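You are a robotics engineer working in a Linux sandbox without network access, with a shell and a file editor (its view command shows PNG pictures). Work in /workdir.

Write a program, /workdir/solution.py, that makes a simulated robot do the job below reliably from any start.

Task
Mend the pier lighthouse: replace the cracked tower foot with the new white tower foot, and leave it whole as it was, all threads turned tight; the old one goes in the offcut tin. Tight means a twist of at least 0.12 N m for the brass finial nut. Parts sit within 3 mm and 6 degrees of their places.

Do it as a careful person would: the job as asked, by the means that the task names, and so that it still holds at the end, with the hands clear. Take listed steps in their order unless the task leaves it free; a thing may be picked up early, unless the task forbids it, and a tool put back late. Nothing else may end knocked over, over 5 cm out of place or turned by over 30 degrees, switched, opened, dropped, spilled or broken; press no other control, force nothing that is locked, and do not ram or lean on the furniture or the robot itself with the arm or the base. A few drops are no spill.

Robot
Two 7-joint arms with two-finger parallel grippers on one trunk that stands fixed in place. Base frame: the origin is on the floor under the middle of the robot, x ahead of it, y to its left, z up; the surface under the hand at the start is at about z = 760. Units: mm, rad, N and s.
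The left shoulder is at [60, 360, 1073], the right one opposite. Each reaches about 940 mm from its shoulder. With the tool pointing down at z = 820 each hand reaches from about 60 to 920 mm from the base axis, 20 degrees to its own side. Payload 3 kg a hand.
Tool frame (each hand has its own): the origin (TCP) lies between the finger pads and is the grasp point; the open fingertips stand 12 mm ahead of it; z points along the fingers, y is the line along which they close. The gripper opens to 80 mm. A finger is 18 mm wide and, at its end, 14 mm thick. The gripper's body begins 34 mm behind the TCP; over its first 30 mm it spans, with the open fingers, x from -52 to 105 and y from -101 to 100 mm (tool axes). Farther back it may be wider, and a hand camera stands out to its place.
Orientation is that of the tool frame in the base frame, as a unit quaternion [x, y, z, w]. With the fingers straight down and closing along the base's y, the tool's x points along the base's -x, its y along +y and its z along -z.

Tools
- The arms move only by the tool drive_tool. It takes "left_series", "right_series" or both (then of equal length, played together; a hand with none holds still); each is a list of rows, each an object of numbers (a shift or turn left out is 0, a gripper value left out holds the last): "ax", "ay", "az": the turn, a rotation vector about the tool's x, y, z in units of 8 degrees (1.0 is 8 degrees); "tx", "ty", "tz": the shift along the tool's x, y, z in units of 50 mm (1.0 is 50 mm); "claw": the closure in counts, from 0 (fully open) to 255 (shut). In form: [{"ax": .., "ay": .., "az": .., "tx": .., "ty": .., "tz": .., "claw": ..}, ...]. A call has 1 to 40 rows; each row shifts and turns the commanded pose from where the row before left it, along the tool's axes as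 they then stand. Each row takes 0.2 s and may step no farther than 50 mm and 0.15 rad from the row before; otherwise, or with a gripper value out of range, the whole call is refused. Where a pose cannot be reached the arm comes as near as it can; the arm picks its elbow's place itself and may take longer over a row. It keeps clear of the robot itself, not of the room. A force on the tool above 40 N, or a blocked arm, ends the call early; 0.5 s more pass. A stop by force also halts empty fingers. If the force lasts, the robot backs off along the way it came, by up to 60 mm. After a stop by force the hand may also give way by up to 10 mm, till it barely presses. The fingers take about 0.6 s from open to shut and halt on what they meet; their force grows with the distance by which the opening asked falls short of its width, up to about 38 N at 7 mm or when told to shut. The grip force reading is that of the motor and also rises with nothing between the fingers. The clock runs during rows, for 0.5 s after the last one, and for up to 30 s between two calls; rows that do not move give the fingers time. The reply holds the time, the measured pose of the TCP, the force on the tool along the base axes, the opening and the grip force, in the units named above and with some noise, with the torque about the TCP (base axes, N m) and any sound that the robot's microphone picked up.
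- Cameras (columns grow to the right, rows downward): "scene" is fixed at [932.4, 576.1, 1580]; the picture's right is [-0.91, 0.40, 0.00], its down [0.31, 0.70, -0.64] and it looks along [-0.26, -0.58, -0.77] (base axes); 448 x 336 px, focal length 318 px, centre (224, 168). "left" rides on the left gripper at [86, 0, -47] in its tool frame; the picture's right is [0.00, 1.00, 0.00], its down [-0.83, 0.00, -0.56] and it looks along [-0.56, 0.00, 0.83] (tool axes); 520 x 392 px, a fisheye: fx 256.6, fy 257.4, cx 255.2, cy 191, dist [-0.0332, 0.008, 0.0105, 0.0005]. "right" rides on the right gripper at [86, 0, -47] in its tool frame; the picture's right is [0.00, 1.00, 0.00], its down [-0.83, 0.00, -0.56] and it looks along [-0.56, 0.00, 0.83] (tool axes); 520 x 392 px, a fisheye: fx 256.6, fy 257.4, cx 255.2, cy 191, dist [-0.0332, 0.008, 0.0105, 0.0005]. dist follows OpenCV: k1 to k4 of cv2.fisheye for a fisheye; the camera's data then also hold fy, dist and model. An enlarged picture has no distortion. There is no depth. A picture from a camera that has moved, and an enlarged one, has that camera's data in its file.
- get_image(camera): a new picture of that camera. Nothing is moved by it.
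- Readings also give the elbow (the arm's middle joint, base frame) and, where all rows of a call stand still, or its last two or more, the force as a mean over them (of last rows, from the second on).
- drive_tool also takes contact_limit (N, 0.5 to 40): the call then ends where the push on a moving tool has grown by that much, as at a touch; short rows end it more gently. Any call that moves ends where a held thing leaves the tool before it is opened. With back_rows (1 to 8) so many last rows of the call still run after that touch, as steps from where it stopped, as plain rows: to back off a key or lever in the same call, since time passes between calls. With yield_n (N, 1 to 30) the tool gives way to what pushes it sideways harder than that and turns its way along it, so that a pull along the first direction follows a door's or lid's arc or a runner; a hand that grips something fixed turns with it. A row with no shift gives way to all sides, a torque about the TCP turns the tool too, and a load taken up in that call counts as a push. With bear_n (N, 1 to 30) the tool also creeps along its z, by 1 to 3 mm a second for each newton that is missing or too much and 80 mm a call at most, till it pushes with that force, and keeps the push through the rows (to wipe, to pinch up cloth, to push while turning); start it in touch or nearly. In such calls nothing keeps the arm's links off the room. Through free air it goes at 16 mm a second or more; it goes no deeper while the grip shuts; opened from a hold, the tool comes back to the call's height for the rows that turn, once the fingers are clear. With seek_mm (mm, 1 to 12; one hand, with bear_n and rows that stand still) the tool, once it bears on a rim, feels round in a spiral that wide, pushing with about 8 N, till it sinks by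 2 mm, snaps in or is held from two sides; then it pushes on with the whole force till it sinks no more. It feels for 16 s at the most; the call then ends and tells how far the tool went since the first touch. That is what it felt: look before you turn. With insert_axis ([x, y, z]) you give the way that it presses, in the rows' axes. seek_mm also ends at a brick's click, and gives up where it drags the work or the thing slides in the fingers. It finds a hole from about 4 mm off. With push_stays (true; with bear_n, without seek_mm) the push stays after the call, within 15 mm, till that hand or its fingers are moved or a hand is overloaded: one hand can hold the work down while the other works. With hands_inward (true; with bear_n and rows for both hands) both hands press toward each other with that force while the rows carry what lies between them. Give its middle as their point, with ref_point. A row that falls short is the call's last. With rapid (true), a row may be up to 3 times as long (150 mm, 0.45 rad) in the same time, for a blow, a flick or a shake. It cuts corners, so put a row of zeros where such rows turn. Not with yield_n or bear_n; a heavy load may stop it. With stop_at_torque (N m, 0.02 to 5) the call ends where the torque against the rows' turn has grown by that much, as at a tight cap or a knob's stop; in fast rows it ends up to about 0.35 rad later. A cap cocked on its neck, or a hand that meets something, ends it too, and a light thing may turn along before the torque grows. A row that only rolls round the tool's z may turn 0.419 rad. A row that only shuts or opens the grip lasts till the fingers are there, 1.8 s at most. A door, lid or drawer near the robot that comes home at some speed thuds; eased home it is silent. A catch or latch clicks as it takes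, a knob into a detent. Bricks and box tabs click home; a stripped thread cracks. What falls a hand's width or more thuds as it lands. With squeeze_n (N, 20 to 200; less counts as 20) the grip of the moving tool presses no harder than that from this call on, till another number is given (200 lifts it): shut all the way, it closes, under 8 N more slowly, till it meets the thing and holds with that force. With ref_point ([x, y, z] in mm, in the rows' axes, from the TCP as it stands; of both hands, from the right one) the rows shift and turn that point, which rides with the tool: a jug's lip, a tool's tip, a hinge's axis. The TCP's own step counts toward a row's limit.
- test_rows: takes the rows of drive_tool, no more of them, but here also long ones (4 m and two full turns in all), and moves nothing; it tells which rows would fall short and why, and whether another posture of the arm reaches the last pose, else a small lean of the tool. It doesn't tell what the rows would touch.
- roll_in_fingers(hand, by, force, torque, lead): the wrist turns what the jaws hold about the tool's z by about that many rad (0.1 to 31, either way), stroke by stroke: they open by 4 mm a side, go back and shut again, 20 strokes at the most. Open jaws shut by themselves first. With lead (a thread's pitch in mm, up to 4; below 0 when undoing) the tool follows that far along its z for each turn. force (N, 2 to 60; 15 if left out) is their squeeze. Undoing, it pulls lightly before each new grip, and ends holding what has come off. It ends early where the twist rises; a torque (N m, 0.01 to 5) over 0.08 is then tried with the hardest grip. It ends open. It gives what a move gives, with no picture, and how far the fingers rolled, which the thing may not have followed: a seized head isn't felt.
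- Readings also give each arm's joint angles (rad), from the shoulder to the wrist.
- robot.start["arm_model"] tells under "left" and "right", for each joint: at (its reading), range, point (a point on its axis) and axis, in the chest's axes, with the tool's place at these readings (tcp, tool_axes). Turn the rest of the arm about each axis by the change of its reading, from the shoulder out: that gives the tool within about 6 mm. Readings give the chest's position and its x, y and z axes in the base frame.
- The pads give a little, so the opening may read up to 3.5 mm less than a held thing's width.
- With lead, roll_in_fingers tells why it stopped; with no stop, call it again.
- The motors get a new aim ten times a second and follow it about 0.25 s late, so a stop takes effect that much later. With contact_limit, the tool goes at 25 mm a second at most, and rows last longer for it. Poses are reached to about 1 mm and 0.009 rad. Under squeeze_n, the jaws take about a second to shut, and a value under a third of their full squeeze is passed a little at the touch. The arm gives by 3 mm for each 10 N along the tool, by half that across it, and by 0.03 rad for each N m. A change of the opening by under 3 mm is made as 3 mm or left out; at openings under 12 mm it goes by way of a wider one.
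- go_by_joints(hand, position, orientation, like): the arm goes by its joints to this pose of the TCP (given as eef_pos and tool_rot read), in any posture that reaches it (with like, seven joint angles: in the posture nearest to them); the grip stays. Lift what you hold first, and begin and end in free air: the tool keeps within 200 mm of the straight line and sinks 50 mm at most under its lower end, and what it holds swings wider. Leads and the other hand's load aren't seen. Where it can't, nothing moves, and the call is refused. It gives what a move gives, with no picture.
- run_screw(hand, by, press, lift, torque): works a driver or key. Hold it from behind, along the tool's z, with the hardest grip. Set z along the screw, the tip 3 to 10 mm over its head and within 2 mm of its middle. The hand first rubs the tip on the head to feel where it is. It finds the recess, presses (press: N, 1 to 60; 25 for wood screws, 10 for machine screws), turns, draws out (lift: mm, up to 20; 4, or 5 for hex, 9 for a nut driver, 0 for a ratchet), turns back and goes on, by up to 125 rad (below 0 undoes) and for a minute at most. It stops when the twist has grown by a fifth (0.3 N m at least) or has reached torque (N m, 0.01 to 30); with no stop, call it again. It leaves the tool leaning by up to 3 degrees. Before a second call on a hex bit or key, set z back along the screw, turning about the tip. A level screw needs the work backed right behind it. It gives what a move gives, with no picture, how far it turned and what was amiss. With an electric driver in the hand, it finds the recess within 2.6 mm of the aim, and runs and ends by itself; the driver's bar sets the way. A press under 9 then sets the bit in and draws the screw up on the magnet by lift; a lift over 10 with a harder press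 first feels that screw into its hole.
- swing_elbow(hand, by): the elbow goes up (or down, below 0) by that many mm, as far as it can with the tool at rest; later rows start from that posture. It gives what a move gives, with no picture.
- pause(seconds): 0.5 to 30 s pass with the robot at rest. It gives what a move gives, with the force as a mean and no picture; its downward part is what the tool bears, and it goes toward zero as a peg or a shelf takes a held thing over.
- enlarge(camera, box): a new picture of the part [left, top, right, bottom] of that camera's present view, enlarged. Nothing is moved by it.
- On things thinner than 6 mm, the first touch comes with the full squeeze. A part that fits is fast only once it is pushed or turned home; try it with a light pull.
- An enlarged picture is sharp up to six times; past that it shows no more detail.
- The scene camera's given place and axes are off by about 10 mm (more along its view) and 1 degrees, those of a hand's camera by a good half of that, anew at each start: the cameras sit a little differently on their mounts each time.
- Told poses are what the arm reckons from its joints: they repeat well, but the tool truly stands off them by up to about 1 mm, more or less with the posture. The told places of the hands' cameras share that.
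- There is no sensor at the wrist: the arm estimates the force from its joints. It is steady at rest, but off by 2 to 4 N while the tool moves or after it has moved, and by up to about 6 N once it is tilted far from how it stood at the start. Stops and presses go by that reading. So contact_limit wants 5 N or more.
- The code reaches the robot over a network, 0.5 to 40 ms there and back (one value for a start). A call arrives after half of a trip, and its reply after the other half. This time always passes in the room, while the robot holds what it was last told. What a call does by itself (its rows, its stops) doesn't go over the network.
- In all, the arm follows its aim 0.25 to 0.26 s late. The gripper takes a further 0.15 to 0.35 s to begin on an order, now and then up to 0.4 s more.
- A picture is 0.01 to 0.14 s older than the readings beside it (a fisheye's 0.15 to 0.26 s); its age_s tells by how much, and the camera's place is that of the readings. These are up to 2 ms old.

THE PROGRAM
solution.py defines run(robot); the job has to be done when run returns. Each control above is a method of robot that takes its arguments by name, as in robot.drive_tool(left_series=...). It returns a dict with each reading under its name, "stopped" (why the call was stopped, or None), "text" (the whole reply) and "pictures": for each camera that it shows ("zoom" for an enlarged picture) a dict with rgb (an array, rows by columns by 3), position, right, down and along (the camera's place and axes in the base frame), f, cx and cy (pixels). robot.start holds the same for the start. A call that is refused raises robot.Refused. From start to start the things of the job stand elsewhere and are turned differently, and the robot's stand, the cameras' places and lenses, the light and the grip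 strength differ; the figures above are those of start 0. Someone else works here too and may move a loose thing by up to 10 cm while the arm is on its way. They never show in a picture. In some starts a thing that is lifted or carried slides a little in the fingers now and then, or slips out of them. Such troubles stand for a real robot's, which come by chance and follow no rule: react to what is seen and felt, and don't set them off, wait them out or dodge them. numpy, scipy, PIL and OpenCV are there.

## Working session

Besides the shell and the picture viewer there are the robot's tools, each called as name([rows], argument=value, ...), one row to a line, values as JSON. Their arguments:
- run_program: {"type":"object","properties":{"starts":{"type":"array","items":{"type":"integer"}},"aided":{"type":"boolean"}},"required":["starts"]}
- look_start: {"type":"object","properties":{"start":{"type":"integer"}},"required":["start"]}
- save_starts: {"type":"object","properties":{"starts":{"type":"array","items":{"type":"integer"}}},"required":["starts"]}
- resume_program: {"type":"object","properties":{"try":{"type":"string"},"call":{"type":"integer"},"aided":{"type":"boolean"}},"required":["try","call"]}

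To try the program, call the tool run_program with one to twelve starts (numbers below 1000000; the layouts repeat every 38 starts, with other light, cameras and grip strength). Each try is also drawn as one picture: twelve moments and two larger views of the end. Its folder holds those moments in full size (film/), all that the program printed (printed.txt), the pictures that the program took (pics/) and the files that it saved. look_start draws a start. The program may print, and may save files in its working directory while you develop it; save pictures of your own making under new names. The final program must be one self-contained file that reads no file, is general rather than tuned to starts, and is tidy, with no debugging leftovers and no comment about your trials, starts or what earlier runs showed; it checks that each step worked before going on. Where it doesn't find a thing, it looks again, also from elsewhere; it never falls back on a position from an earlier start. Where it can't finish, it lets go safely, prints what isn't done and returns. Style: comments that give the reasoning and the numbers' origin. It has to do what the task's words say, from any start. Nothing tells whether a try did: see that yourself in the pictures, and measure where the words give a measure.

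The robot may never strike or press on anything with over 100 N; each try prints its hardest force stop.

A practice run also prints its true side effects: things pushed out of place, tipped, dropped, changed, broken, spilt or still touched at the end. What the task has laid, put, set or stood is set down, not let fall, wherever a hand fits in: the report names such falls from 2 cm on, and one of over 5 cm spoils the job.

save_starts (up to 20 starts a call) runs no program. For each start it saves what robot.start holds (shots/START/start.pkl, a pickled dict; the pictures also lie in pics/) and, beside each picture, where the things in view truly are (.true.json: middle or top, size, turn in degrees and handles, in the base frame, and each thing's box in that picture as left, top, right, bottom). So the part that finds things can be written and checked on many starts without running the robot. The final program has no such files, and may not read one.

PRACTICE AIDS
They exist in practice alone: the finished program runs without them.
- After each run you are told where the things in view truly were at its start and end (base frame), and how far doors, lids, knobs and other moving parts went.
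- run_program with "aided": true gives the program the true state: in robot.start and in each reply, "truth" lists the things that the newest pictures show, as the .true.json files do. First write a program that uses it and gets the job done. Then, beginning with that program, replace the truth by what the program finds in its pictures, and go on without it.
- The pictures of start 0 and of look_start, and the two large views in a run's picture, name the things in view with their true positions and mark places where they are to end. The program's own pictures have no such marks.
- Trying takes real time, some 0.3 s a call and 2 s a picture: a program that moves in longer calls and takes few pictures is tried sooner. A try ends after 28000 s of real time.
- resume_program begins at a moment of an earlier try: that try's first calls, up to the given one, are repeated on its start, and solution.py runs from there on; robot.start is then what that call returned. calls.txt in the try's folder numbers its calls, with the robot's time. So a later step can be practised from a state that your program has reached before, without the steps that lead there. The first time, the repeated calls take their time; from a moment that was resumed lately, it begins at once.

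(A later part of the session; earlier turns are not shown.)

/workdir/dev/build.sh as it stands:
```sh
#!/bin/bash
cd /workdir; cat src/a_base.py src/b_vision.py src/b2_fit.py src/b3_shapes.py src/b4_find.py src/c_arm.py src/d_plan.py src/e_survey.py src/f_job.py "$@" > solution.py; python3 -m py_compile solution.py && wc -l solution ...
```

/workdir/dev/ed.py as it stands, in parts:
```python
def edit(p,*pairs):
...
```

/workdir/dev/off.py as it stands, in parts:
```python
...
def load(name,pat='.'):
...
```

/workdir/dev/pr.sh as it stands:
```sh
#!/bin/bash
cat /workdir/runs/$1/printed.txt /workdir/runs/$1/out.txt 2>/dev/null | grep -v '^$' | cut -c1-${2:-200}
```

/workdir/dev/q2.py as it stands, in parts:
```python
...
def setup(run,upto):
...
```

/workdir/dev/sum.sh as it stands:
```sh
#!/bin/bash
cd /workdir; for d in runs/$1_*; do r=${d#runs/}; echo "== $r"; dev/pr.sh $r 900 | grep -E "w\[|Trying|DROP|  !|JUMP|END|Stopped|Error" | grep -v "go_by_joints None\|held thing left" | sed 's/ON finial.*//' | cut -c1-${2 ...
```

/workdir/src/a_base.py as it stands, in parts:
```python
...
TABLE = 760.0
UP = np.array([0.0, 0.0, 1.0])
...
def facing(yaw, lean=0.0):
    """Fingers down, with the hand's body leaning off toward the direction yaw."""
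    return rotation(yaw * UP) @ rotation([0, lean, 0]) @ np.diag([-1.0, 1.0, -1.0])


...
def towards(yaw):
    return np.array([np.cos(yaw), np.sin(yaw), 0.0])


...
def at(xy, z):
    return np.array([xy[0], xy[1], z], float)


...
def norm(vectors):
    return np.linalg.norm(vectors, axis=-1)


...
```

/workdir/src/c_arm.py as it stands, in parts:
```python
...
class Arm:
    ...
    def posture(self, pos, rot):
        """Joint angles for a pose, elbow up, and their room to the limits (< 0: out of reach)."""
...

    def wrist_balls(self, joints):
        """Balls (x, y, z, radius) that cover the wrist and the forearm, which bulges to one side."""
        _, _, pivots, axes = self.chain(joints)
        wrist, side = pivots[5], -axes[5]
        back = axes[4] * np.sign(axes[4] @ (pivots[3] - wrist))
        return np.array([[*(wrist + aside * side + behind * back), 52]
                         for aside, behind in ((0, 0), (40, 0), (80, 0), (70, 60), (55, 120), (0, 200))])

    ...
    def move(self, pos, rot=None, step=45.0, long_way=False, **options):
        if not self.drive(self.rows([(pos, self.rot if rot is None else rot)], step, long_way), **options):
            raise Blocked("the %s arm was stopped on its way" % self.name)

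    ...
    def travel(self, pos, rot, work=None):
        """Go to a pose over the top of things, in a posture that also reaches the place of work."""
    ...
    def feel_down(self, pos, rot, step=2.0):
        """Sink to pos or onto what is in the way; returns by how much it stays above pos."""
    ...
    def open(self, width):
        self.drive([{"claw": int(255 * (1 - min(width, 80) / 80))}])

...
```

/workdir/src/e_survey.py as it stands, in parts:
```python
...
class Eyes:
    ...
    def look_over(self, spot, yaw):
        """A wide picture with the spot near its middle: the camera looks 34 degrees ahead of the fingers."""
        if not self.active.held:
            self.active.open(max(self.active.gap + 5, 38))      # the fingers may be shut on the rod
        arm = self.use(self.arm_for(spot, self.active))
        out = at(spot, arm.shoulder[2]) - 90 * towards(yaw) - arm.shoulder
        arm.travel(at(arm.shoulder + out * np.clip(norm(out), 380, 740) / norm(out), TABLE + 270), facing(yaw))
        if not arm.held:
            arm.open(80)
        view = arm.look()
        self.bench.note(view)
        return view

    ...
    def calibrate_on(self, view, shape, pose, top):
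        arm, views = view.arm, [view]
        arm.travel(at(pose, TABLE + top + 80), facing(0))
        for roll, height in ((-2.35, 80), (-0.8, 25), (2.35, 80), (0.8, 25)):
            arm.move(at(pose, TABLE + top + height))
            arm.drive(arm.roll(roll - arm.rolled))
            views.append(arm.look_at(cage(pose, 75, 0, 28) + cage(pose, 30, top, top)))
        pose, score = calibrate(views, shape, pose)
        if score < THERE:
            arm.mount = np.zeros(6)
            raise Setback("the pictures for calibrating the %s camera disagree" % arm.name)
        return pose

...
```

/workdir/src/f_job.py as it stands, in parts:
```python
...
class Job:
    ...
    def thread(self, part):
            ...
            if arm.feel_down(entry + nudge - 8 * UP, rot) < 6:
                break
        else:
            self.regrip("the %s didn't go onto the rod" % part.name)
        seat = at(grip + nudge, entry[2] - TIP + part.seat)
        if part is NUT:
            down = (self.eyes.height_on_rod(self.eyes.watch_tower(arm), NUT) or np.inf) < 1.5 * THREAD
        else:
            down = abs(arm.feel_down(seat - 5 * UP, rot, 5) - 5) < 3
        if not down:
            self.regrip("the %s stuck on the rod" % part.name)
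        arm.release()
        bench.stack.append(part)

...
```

run_program(starts=[379,1003], aided=true)

```text
start 379: the program ran to its end; ended at 927 s after 624 calls; force stops 0; side effects: none; picture: runs/028_start379/film.png
truly, at the start (base frame, mm): model pier middle [801.0, -138.0, 832.0], turned 152.0 degrees; white tower foot middle [946.0, -214.0, 778.0], turned 113.0 degrees; red tower top middle [801.0, -138.0, 833.0], turned 152.0 degrees; black gallery middle [801.0, -138.0, 856.0], turned 152.0 degrees; yellow lantern middle [801.0, -138.0, 869.0], turned 152.0 degrees; green roof middle [801.0, -138.0, 888.0], turned 152.0 degrees; brass finial nut middle [801.0, -138.0, 906.0], turned 152.0 degrees; cracked tower foot middle [801.0, -138.0, 800.0], turned 152.0 degrees; offcut tin top [850.0, 310.0, 761.0], turned 90.0 degrees; model aircraft carrier middle [464.0, -204.0, 856.0], turned 90.0 degrees; tiny wide-winged bomber middle [552.0, -220.0, 788.0], turned 90.0 degrees; ship nameplate middle [534.0, -207.0, 786.0], turned 90.0 degrees; tiny swept-wing attack jet middle [555.0, -278.0, 786.0], turned 89.0 degrees; tiny mid-size delta jet middle [555.0, -309.0, 786.0], turned 90.0 degrees; wooden display base middle [449.0, -219.0, 775.0], turned 90.0 degrees; aircraft sprue middle [576.0, -256.0, 778.0], turned 90.0 degrees
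truly, at the end (base frame, mm): model pier middle [802.0, -138.0, 832.0], turned 152.0 degrees; white tower foot middle [802.0, -139.0, 800.0], turned 92.0 degrees; red tower top middle [802.0, -138.0, 833.0], turned 151.0 degrees; black gallery middle [802.0, -138.0, 856.0], turned 151.0 degrees; yellow lantern middle [802.0, -138.0, 869.0], turned 151.0 degrees; green roof middle [802.0, -138.0, 888.0], turned 151.0 degrees; brass finial nut middle [802.0, -138.0, 906.0], turned -123.0 degrees; cracked tower foot middle [850.0, 309.0, 782.0], turned 162.0 degrees; offcut tin top [850.0, 310.0, 761.0], turned 90.0 degrees; dial middle [580.0, 410.0, 808.0], turned to 0.0 degrees (shut 0.0, open 355.0); tiny mid-size delta jet middle [555.0, -309.0, 786.0], turned 90.0 degrees; kitchen timer middle [580.0, 410.0, 777.0], turned 90.0 degrees; model aircraft carrier middle [464.0, -204.0, 856.0], turned 90.0 degrees; wooden display base middle [449.0, -219.0, 775.0], turned 90.0 degrees; masking tape middle [600.0, 550.0, 772.0], turned 90.0 degrees; aircraft sprue middle [576.0, -256.0, 778.0], turned 90.0 degrees
truly, parts that move: dial turns from 0 (shut) to 355 (open) degrees: 0 at the start, 0 to 0 on the way, 0 at the end; kitchen scale tare button slides from 0 (shut) to 2 (open) mm: -0 at the start, -0 to -0 on the way, -0 at the end; booklet cover turns from 0 (shut) to 180 (open) degrees: -0 at the start, -0 to -0 on the way, -0 at the end; middle table drawer slides from 0 (shut) to 310 (open) mm: 0 at the start, 0 to 0 on the way, 0 at the end

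start 1003: the program ran to its end; ended at 900 s after 599 calls; force stops 0; side effects: none; picture: runs/028_start1003/film.png
truly, at the start (base frame, mm): model pier middle [457.0, -146.0, 832.0], turned -92.0 degrees; white tower foot middle [511.0, 24.0, 778.0], turned -77.0 degrees; red tower top middle [457.0, -146.0, 833.0], turned -92.0 degrees; black gallery middle [457.0, -146.0, 856.0], turned -92.0 degrees; yellow lantern middle [457.0, -146.0, 869.0], turned -92.0 degrees; green roof middle [457.0, -146.0, 888.0], turned -92.0 degrees; brass finial nut middle [457.0, -146.0, 906.0], turned -92.0 degrees; cracked tower foot middle [457.0, -146.0, 800.0], turned -92.0 degrees; offcut tin top [600.0, -560.0, 761.0], turned -90.0 degrees; cork sanding block middle [540.0, -400.0, 772.0], turned -82.0 degrees; dusting brush middle [515.0, -570.0, 776.0], turned -87.0 degrees; offcut tin middle [600.0, -560.0, 774.0], turned -96.0 degrees; frigate hull middle [530.0, 190.0, 769.0], turned -93.0 degrees; destroyer hull middle [600.0, 200.0, 769.0], turned -78.0 degrees; tiny jet middle [540.0, -228.0, 764.0], turned -90.0 degrees; spare runner middle [540.0, -230.0, 762.0], turned -90.0 degrees
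truly, at the end (base frame, mm): model pier middle [457.0, -146.0, 832.0], turned -92.0 degrees; white tower foot middle [457.0, -145.0, 800.0], turned -92.0 degrees; red tower top middle [457.0, -145.0, 833.0], turned -92.0 degrees; black gallery middle [457.0, -146.0, 856.0], turned -92.0 degrees; yellow lantern middle [457.0, -146.0, 869.0], turned -92.0 degrees; green roof middle [457.0, -146.0, 888.0], turned -92.0 degrees; brass finial nut middle [457.0, -146.0, 906.0], turned -35.0 degrees; cracked tower foot middle [601.0, -560.0, 782.0], turned 173.0 degrees; offcut tin top [600.0, -560.0, 761.0], turned -90.0 degrees; cork sanding block middle [540.0, -400.0, 772.0], turned -82.0 degrees; blue detail brush middle [555.0, 419.0, 763.0], turned -93.0 degrees; dusting brush middle [515.0, -570.0, 776.0], turned -87.0 degrees; red paint brush middle [595.0, 429.0, 763.0], turned -86.0 degrees; offcut tin middle [600.0, -560.0, 774.0], turned -96.0 degrees; tiny jet middle [540.0, -228.0, 764.0], turned -90.0 degrees; spare runner middle [540.0, -230.0, 762.0], turned -90.0 degrees
truly, parts that move: kitchen scale tare button slides from 0 (shut) to 2 (open) mm: -0 at the start, -0 to -0 on the way, -0 at the end; booklet cover turns from 0 (shut) to 180 (open) degrees: -0 at the start, -0 to -0 on the way, -0 at the end; dial turns from 0 (shut) to 355 (open) degrees: 0 at the start, 0 to 0 on the way, 0 at the end; middle table drawer slides from 0 (shut) to 310 (open) mm: 0 at the start, 0 to 0 on the way, 0 at the end
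```

```bash
cd /workdir && dev/sum.sh 028 200; dev/pr.sh 028_start379 | head -12; dev/pr.sh 028_start1003 | grep -E "gallery|tower top"; ls runs/027_start379/pics | head -40 | tr '\n' ' '
```

```text
== 028_start1003
Trying again: the new foot stuck on the rod.
w[-159/-93] w[167/-93] w[133/-93] w[99/-93] w[85/-94 T] w[73/-96 T] w[57/-103 T] 574 869.1 
599 899.5 END 57/-92 pier [0. 0.] 0.0 mod [0, 0, 0]
== 028_start379
w[-153/148] w[173/147] w[139/147] w[108/147 T] w[93/145 T] w[85/132 T] 599 896.2 
624 926.9 END 85/152 pier [1. 0.] 0.0 mod [0, -1, -1]
 10  22.1   fit find_oblong [ 811. -138.  758.  -28.    0.] 0.61
 28  42.1 calibrated right [-1.22 -5.17 -5.24  0.31 -0.21  0.14] [ 802.12 -139.49  760.    -28.27    0.  ]
 39  61.8   fit find_oblong [861. 310. 756. -97.   0.] 0.70
 58  80.8 calibrated left [-2.16 -3.58 -7.99  0.94  0.79 -2.98] [850.33 309.75 760.   -94.79   0.  ]
  ! 67 survey/survey/find_part/likely_places/look_over/use:new foot go_by_joints None None
 76  99.2   fit find_part [ 948. -215.  760.    5.   -0.] 0.69
 76  99.2 found new foot [ 948. -215.  760.    5.   -0.] [ 946. -214.  760.  113.    0.]
 76  99.2 survey [   1.12   -1.49    0.   -180.27    0.  ] [   0.33   -0.25    0.   -178.79    0.  ]
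 80 105.6 at take_off/take/lift_off/approach:finial nut [ 802. -139.  910.] -60 j4 1.03
160 219.4   fit unscrew [ 802. -140.  760.  -29.    0.] 0.60
166 231.3 at take_off/park/approach:finial nut [ 740. -260.  774.] -152 j4 1.58
180 253.1 at take_off/take/lift_off/approach:roof [ 802. -140.  896.] -90 j4 1.30
194 287.6 at take_off/take/lift_off/approach:gallery [ 457. -145.  864.] 15 j4 1.96
205 307.5 at take_off/park/approach:gallery [ 380. -280.  776.] 15 j4 2.40
217 322.3 at take_off/take/lift_off/approach:red tower top [ 457. -144.  842.] 15 j4 1.96
228 344.2 at take_off/park/approach:red tower top [600. -60. 784.] -15 j4 1.31
335 510.4 at put_on/take/pick/grasp/approach:red tower top [601. -59. 784.] 75 j4 1.29
345 522.0 at put_on/thread/approach:red tower top [ 456. -142.  842.] 105 j4 2.24
347 522.8 held red tower top [ 0.47  0.15 -0.42] tilt 0.9 (0) score 0.94
357 536.0 ON red tower top [0. 0. 0. 0. 0.] mod 0 pier [ 457. -143.  760.  -91.    0.]
362 548.2 at put_on/take/pick/grasp/approach:gallery [ 382. -278.  776.] 15 j4 2.40
372 560.7 at put_on/thread/approach:gallery [ 457. -143.  864.] 15 j4 1.83
374 561.4 held gallery [-0.14  0.29 -0.84] tilt 0.9 (0) score 0.73
384 573.4 ON gallery [0. 0. 0. 0. 0.] mod 0 pier [ 457. -143.  760.  -92.    0.]
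000_left.json 000_left.png 000_right.json 000_right.png 000_scene.json 000_scene.png 010_right.json 010_right.png 012_zoom.json 012_zoom.png 020_zoom.json 020_zoom.png 024_zoom.json 024_zoom.png 029_zoom.json 029_zoom.png 033_zoom.json 033_zoom.png 044_left.json 044_left.png 046_zoom.json 046_zoom.png 072_right.json 072_right.png 074_zoom.json 074_zoom.png 084_left.json 084_left.png 086_zoom.json 086_zoom.png 099_right.json 099_right.png 101_zoom.json 101_zoom.png 110_left.json 110_left.png 113_zoom.json 113_zoom.png 133_zoom.json 133_zoom.png 
```

```bash
cd /workdir && dev/pr.sh 028_start1003 | grep -E "new foot"; cd dev; cat > q4.py <<'E'
from q2 import *
job,L=setup('028_start379',100)
for arm in job.arms:
  for h in (105,160,181,210,236,270):
    rs=[r for r in range(700,860,5) if arm.posture(at(arm.shoulder+r*towards(0.1),TABLE+h),facing(0))[1]>0]
    print(arm.name,h,max(rs),arm.shoulder)
L=pickle.load(open(f'/workdir/runs/028_start1003/log.pkl','rb'))
for i,(tag,rep,last,tr,name,k) in enumerate(L):
    if tag.startswith('put_on/thread') and 'new foot' in tag and name!='test_rows':
        t=tr['white tower foot']
        print(i,tag[7:-9],k.get('right_series'),k.get('contact_limit'),last['right_eef_pos'],last['right_finger_gap'],last['right_ft_force'],t['centre'],t['tilt'],tr['model pier']['centre'][:2],bool(rep.get('stopped')))
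E
export OMP_NUM_THREADS=1 OPENBLAS_NUM_THREADS=1; python3 q4.py | cut -c1-200 | head -60
```

```text
 45  67.2 found new foot [511.  25. 760.  -3.  -0.] [511.  24. 760. -77.   0.]
266 405.6 at put_on/take/pick/grasp/approach:new foot [511.  25. 790.] 90 j4 1.48
276 418.2 at put_on/thread/approach:new foot [ 456. -144.  812.] 135 j4 2.54
278 418.9 held new foot [-0.09  0.23 -2.23] tilt -0.3 (0) score 0.82
288 440.7 at put_on/thread/regrip/park/approach:new foot [ 660. -160.  790.] 135 j4 1.93
Trying again: the new foot stuck on the rod.
308 472.9 at put_on/take/pick/grasp/approach:new foot [ 664. -159.  790.] 149 j4 2.00
318 485.1 at put_on/thread/approach:new foot [ 457. -143.  812.] 90 j4 2.09
320 485.8 held new foot [ 0.57  0.37 -1.11] tilt 0.1 (0) score 0.82
330 500.7 ON new foot [0. 0. 0. 0. 0.] mod 0 pier [ 456. -142.  760.  -91.    0.]
right 105 805 [  60.1 -360.  1073. ]
right 160 805 [  60.1 -360.  1073. ]
right 181 800 [  60.1 -360.  1073. ]
right 210 800 [  60.1 -360.  1073. ]
right 236 795 [  60.1 -360.  1073. ]
right 270 785 [  60.1 -360.  1073. ]
left 105 805 [  60.1  360.  1073. ]
left 160 805 [  60.1  360.  1073. ]
left 181 800 [  60.1  360.  1073. ]
left 210 800 [  60.1  360.  1073. ]
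left 236 795 [  60.1  360.  1073. ]
left 270 785 [  60.1  360.  1073. ]
273 thread/approach 10 None [512.2, 24.4, 970.2] 40.3 [-0.3, 3.8, -0.9] [512.0, 24.0, 959.0] 0 [456.0, -144.0] False
275 thread/approach 6 None [432.8, -120.7, 971.6] 40.3 [-0.4, 4.1, -0.6] [433.0, -121.0, 960.0] 1 [456.0, -144.0] False
276 thread/approach 1 18 [433.0, -119.5, 946.1] 40.3 [1.1, 2.8, 2.5] [433.0, -120.0, 935.0] 0 [456.0, -144.0] False
277 thread/watch_tower 1 None [433.2, -119.7, 946.2] 40.3 [1.2, 2.8, 2.6] [433.0, -120.0, 935.0] 0 [456.0, -144.0] False
278 thread/watch_tower None None [433.2, -119.7, 946.2] 40.3 [1.2, 2.8, 2.6] [433.0, -120.0, 935.0] 0 [456.0, -144.0] False
279 thread 1 None [456.6, -144.9, 941.9] 39.8 [-0.9, 4.0, -0.3] [457.0, -145.0, 929.0] 0 [456.0, -144.0] False
280 thread 1 None [456.1, -143.1, 937.1] 39.8 [0.4, 2.6, 0.2] [457.0, -144.0, 924.0] 0 [456.0, -144.0] False
281 thread 7 9 [456.6, -143.4, 924.6] 39.8 [0.6, 3.5, 0.6] [457.0, -144.0, 911.0] 0 [456.0, -144.0] False
282 thread 24 9 [457.0, -143.7, 813.6] 39.8 [0.3, 2.7, 1.9] [457.0, -144.0, 800.0] 0 [457.0, -144.0] True
283 thread 1 None [456.8, -143.8, 815.7] 39.8 [1.3, 3.2, 0.1] [457.0, -144.0, 802.0] 0 [457.0, -144.0] False
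284 thread 3 9 [456.9, -143.4, 813.3] 39.8 [0.6, 3.4, 0.9] [457.0, -144.0, 800.0] 0 [457.0, -144.0] True
285 thread/regrip/park/approach 8 None [457.2, -143.5, 970.4] 38.5 [-0.6, 2.9, -1.5] [458.0, -144.0, 952.0] 2 [457.0, -144.0] False
287 thread/regrip/park/approach 5 None [660.0, -159.7, 970.4] 38.5 [-0.2, 3.5, 0.3] [661.0, -160.0, 952.0] 2 [457.0, -144.0] False
288 thread/regrip/park/approach 4 18 [659.3, -159.8, 814.2] 38.5 [-1.2, 2.0, 1.1] [660.0, -160.0, 796.0] 2 [457.0, -144.0] False
289 thread/regrip/park/set_down 24 9 [662.1, -159.8, 801.2] 38.5 [-0.9, 2.3, -0.3] [663.0, -160.0, 782.0] 2 [458.0, -144.0] True
290 thread/regrip/park/set_down 1 None [662.0, -159.6, 802.1] 38.5 [-1.0, 2.4, -0.5] [663.0, -160.0, 783.0] 2 [457.0, -144.0] False
291 thread/regrip/park/set_down 18 9 [664.1, -158.9, 800.9] 38.5 [-1.0, 2.6, 0.2] [665.0, -159.0, 782.0] 2 [458.0, -144.0] True
292 thread/regrip/park/set_down 1 None [663.8, -159.0, 800.0] 48.6 [-0.9, 2.8, 1.2] [664.0, -159.0, 778.0] 0 [457.0, -144.0] False
293 thread/regrip/park/set_down 2 None [664.3, -159.7, 834.0] 48.6 [-1.1, 3.0, -1.1] [664.0, -159.0, 778.0] 0 [457.0, -144.0] False
294 thread/regrip/park/set_down/watch_part 1 None [664.3, -159.4, 834.2] 48.6 [-1.5, 3.1, -1.0] [664.0, -159.0, 778.0] 0 [457.0, -144.0] False
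295 thread/regrip/park/set_down/watch_part None None [664.3, -159.4, 834.2] 48.6 [-1.5, 3.1, -1.0] [664.0, -159.0, 778.0] 0 [457.0, -144.0] False
296 thread/regrip/find_tower/find_oblong/likely_places/look_over 1 None [664.3, -159.4, 834.7] 53.6 [-1.2, 2.5, -0.3] [664.0, -159.0, 778.0] 0 [457.0, -144.0] False
297 thread/regrip/find_tower/find_oblong/likely_places/look_over 7 None [664.4, -159.7, 969.8] 53.6 [0.7, 2.9, 0.2] [664.0, -159.0, 778.0] 0 [457.0, -144.0] False
299 thread/regrip/find_tower/find_oblong/likely_places/look_over 18 None [371.7, -140.6, 1031.1] 53.6 [1.6, -0.5, 0.4] [664.0, -159.0, 778.0] 0 [457.0, -144.0] False
300 thread/regrip/find_tower/find_oblong/likely_places/look_over 1 None [371.6, -140.7, 1031.2] 80.1 [1.5, 0.0, 0.5] [664.0, -159.0, 778.0] 0 [457.0, -144.0] False
301 thread/regrip/find_tower/find_oblong/likely_places/look_over 1 None [371.6, -140.6, 1031.1] 80.1 [1.5, 0.2, 0.5] [664.0, -159.0, 778.0] 0 [457.0, -144.0] False
302 thread/regrip/find_tower/find_oblong/likely_places/look_over None None [371.6, -140.6, 1031.1] 80.1 [1.5, 0.2, 0.5] [664.0, -159.0, 778.0] 0 [457.0, -144.0] False
303 thread/regrip/find_tower/find_oblong 1 None [371.6, -140.7, 1031.2] 80.1 [1.5, 0.1, 0.5] [664.0, -159.0, 778.0] 0 [457.0, -144.0] False
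304 thread/regrip/find_tower/find_oblong None None [371.6, -140.7, 1031.2] 80.1 [1.5, 0.1, 0.5] [664.0, -159.0, 778.0] 0 [457.0, -144.0] False
315 thread/approach 9 None [664.4, -159.3, 970.3] 40.8 [-0.1, 1.3, -1.6] [665.0, -160.0, 958.0] 0 [457.0, -144.0] False
317 thread/approach 8 None [457.0, -111.1, 970.4] 40.8 [1.9, 4.1, 0.8] [457.0, -112.0, 958.0] 0 [457.0, -144.0] False
318 thread/approach 1 18 [456.5, -110.3, 946.8] 40.8 [-0.5, 2.9, 1.5] [456.0, -111.0, 935.0] 0 [457.0, -144.0] False
319 thread/watch_tower 1 None [456.5, -110.2, 946.9] 40.8 [-0.3, 2.9, 1.5] [456.0, -111.0, 935.0] 0 [457.0, -144.0] False
320 thread/watch_tower None None [456.5, -110.2, 946.9] 40.8 [-0.3, 2.9, 1.5] [456.0, -111.0, 935.0] 0 [457.0, -144.0] False
321 thread 1 None [457.1, -143.3, 943.3] 40.8 [0.5, 5.8, 1.4] [457.0, -144.0, 931.0] 0 [457.0, -144.0] False
322 thread 1 None [457.1, -142.3, 937.5] 40.8 [0.2, 4.0, 1.7] [457.0, -143.0, 925.0] 0 [457.0, -144.0] False
323 thread 6 9 [456.9, -142.9, 926.2] 40.8 [-0.8, 4.4, 1.8] [457.0, -144.0, 914.0] 0 [457.0, -144.0] False
324 thread 25 9 [457.4, -142.0, 812.1] 40.8 [-2.0, 3.9, 4.8] [457.0, -143.0, 800.0] 0 [457.0, -143.0] True
325 thread 1 None [457.5, -142.0, 814.0] 40.8 [-1.8, 4.7, 1.2] [457.0, -143.0, 802.0] 0 [457.0, -143.0] False
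326 thread 2 9 [457.3, -141.8, 812.2] 40.8 [-0.4, 3.4, 2.3] [457.0, -143.0, 800.0] 0 [457.0, -143.0] True
327 thread 1 None [457.2, -141.8, 812.3] 56.9 [-0.7, 3.4, 1.5] [457.0, -143.0, 800.0] 0 [457.0, -143.0] False
```

```bash
cd /workdir/dev && python3 - <<'E'
from ed import edit
edit('c_arm',
 ("    def wrist_balls(self, joints):",
  '''    def nearest(self, pos):
        """The place nearest to this one where the upright hand has room to turn; it reaches to about 790 mm."""
        out = pos[:2] - self.shoulder[:2]
        return at(self.shoulder[:2] + out * np.clip(norm(out), 380, 755) / norm(out), pos[2])

    def wrist_balls(self, joints):'''))
edit('e_survey',
 ('''        out = at(spot, arm.shoulder[2]) - 90 * towards(yaw) - arm.shoulder
        arm.travel(at(arm.shoulder + out * np.clip(norm(out), 380, 740) / norm(out), TABLE + 270), facing(yaw))
''','''        arm.travel(arm.nearest(at(spot, TABLE + 270) - 90 * towards(yaw)), facing(yaw))
'''),
 ("arm.travel(at(pose, TABLE + top + 80), facing(0))","arm.travel(arm.nearest(at(pose, TABLE + top + 80)), facing(0))"),
 ("arm.move(at(pose, TABLE + top + height))","arm.move(at(arm.pos, TABLE + top + height))"))
edit('f_job',
 ("        else:\n            down = abs(arm.feel_down(seat - 5 * UP, rot, 5) - 5) < 3\n",
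  "        else:       # it may slide a few mm in the fingers on the way\n            down = -4 < arm.feel_down(seat - 5 * UP, rot, 5) - 5 < 6\n"))
E
cd ..; dev/build.sh dev/spy.py dev/w.py; cat dev/fault.py dev/f1.py dev/layouts.py | cut -c1-260
```

```text
1422 solution.py

import re
def layout(): return min(LAYOUTS, key=lambda k: norm(np.array(SPY.log[0][3]['model pier']['centre'][:2]) - LAYOUTS[k]))
COUNT = {}
def inject(s, name, k):
    if name != 'drive_tool': return
    for pat, nth in FAULTS.get(layout(), ()):
        if re.search(pat, s.tag):
            COUNT[pat] = COUNT.get(pat, 0) + 1
            if COUNT[pat] == nth:
                key = [a for a in k if 'series' in a][0]; say('DROP', s.tag, s.last[key[:-6] + 'eef_pos'])
                s.r.drive_tool(**{key: [{'claw': 40}]}); s.r.drive_tool(**{key: [{'claw': 255}]})
HOOK.append(inject)
def probe(job):
    for n in (0, 2, 4, 7, 10, 14, 21):
        job.grip_nut(0); h, t = job.bench.pier[3], tru(NUT)[3] - tru('model pier')[3]
        job.turn_nut(-0.1, n * GIVE); job.eyes.watch_tower(job.arm)
        say('probe', n, 'pier turned %.2f' % (job.bench.pier[3] - h), 'nut', tru(NUT)[3] - tru('model pier')[3] - t)
        if job.bench.pier[3] - h < 0.03: break
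_steps = Job.steps
def steps(s):
    L = _steps(s); P = [('probe', lambda: probe(s), None)]
    return L[:1] + P + L[1:-1] + P + L[-1:] if layout() in PROBE else L
Job.steps = steps

FAULTS = {6: [('thread/approach:new', 1)]}
PROBE = ()
def _rel(): return '%d/%d' % (wrap(tru(NUT)[3] - tru('model pier')[3], 360), tru('model pier')[3])
after(Arm, 'wind', lambda r, s, *a: print('w[%s %s %.2f]' % (_rel(), 'T' if r else SPY.last['stopped'] or '-', SPY.last['fingers rolled']), end=' '))
after(Job, 'nip_up', lambda r, s: print('NIP', SPY.last[s.arm.name + '_ft_force'][2], s.arm.pos[2], SPY.last[s.arm.name + '_grasp_force'], end=' '))
after(Job, 'withdraw', lambda r, s: say('END', _rel(), 'pier', tru('model pier')[:2] - SPY.log[0][3]['model pier']['centre'][:2], tru('model pier')[3] - SPY.log[0][3]['model pier']['yaw']))

LAYOUTS = {0: [761.0, -169.0], 1: [693.0, -62.0], 2: [436.0, -154.0], 3: [473.0, -147.0], 4: [587.0, -53.0], 5: [410.0, -58.0], 6: [698.0, -73.0], 7: [440.0, -113.0], 8: [569.0, -85.0], 9: [613.0, -117.0], 10: [393.0, -199.0], 11: [617.0, -77.0], 12: [437.0, -
```

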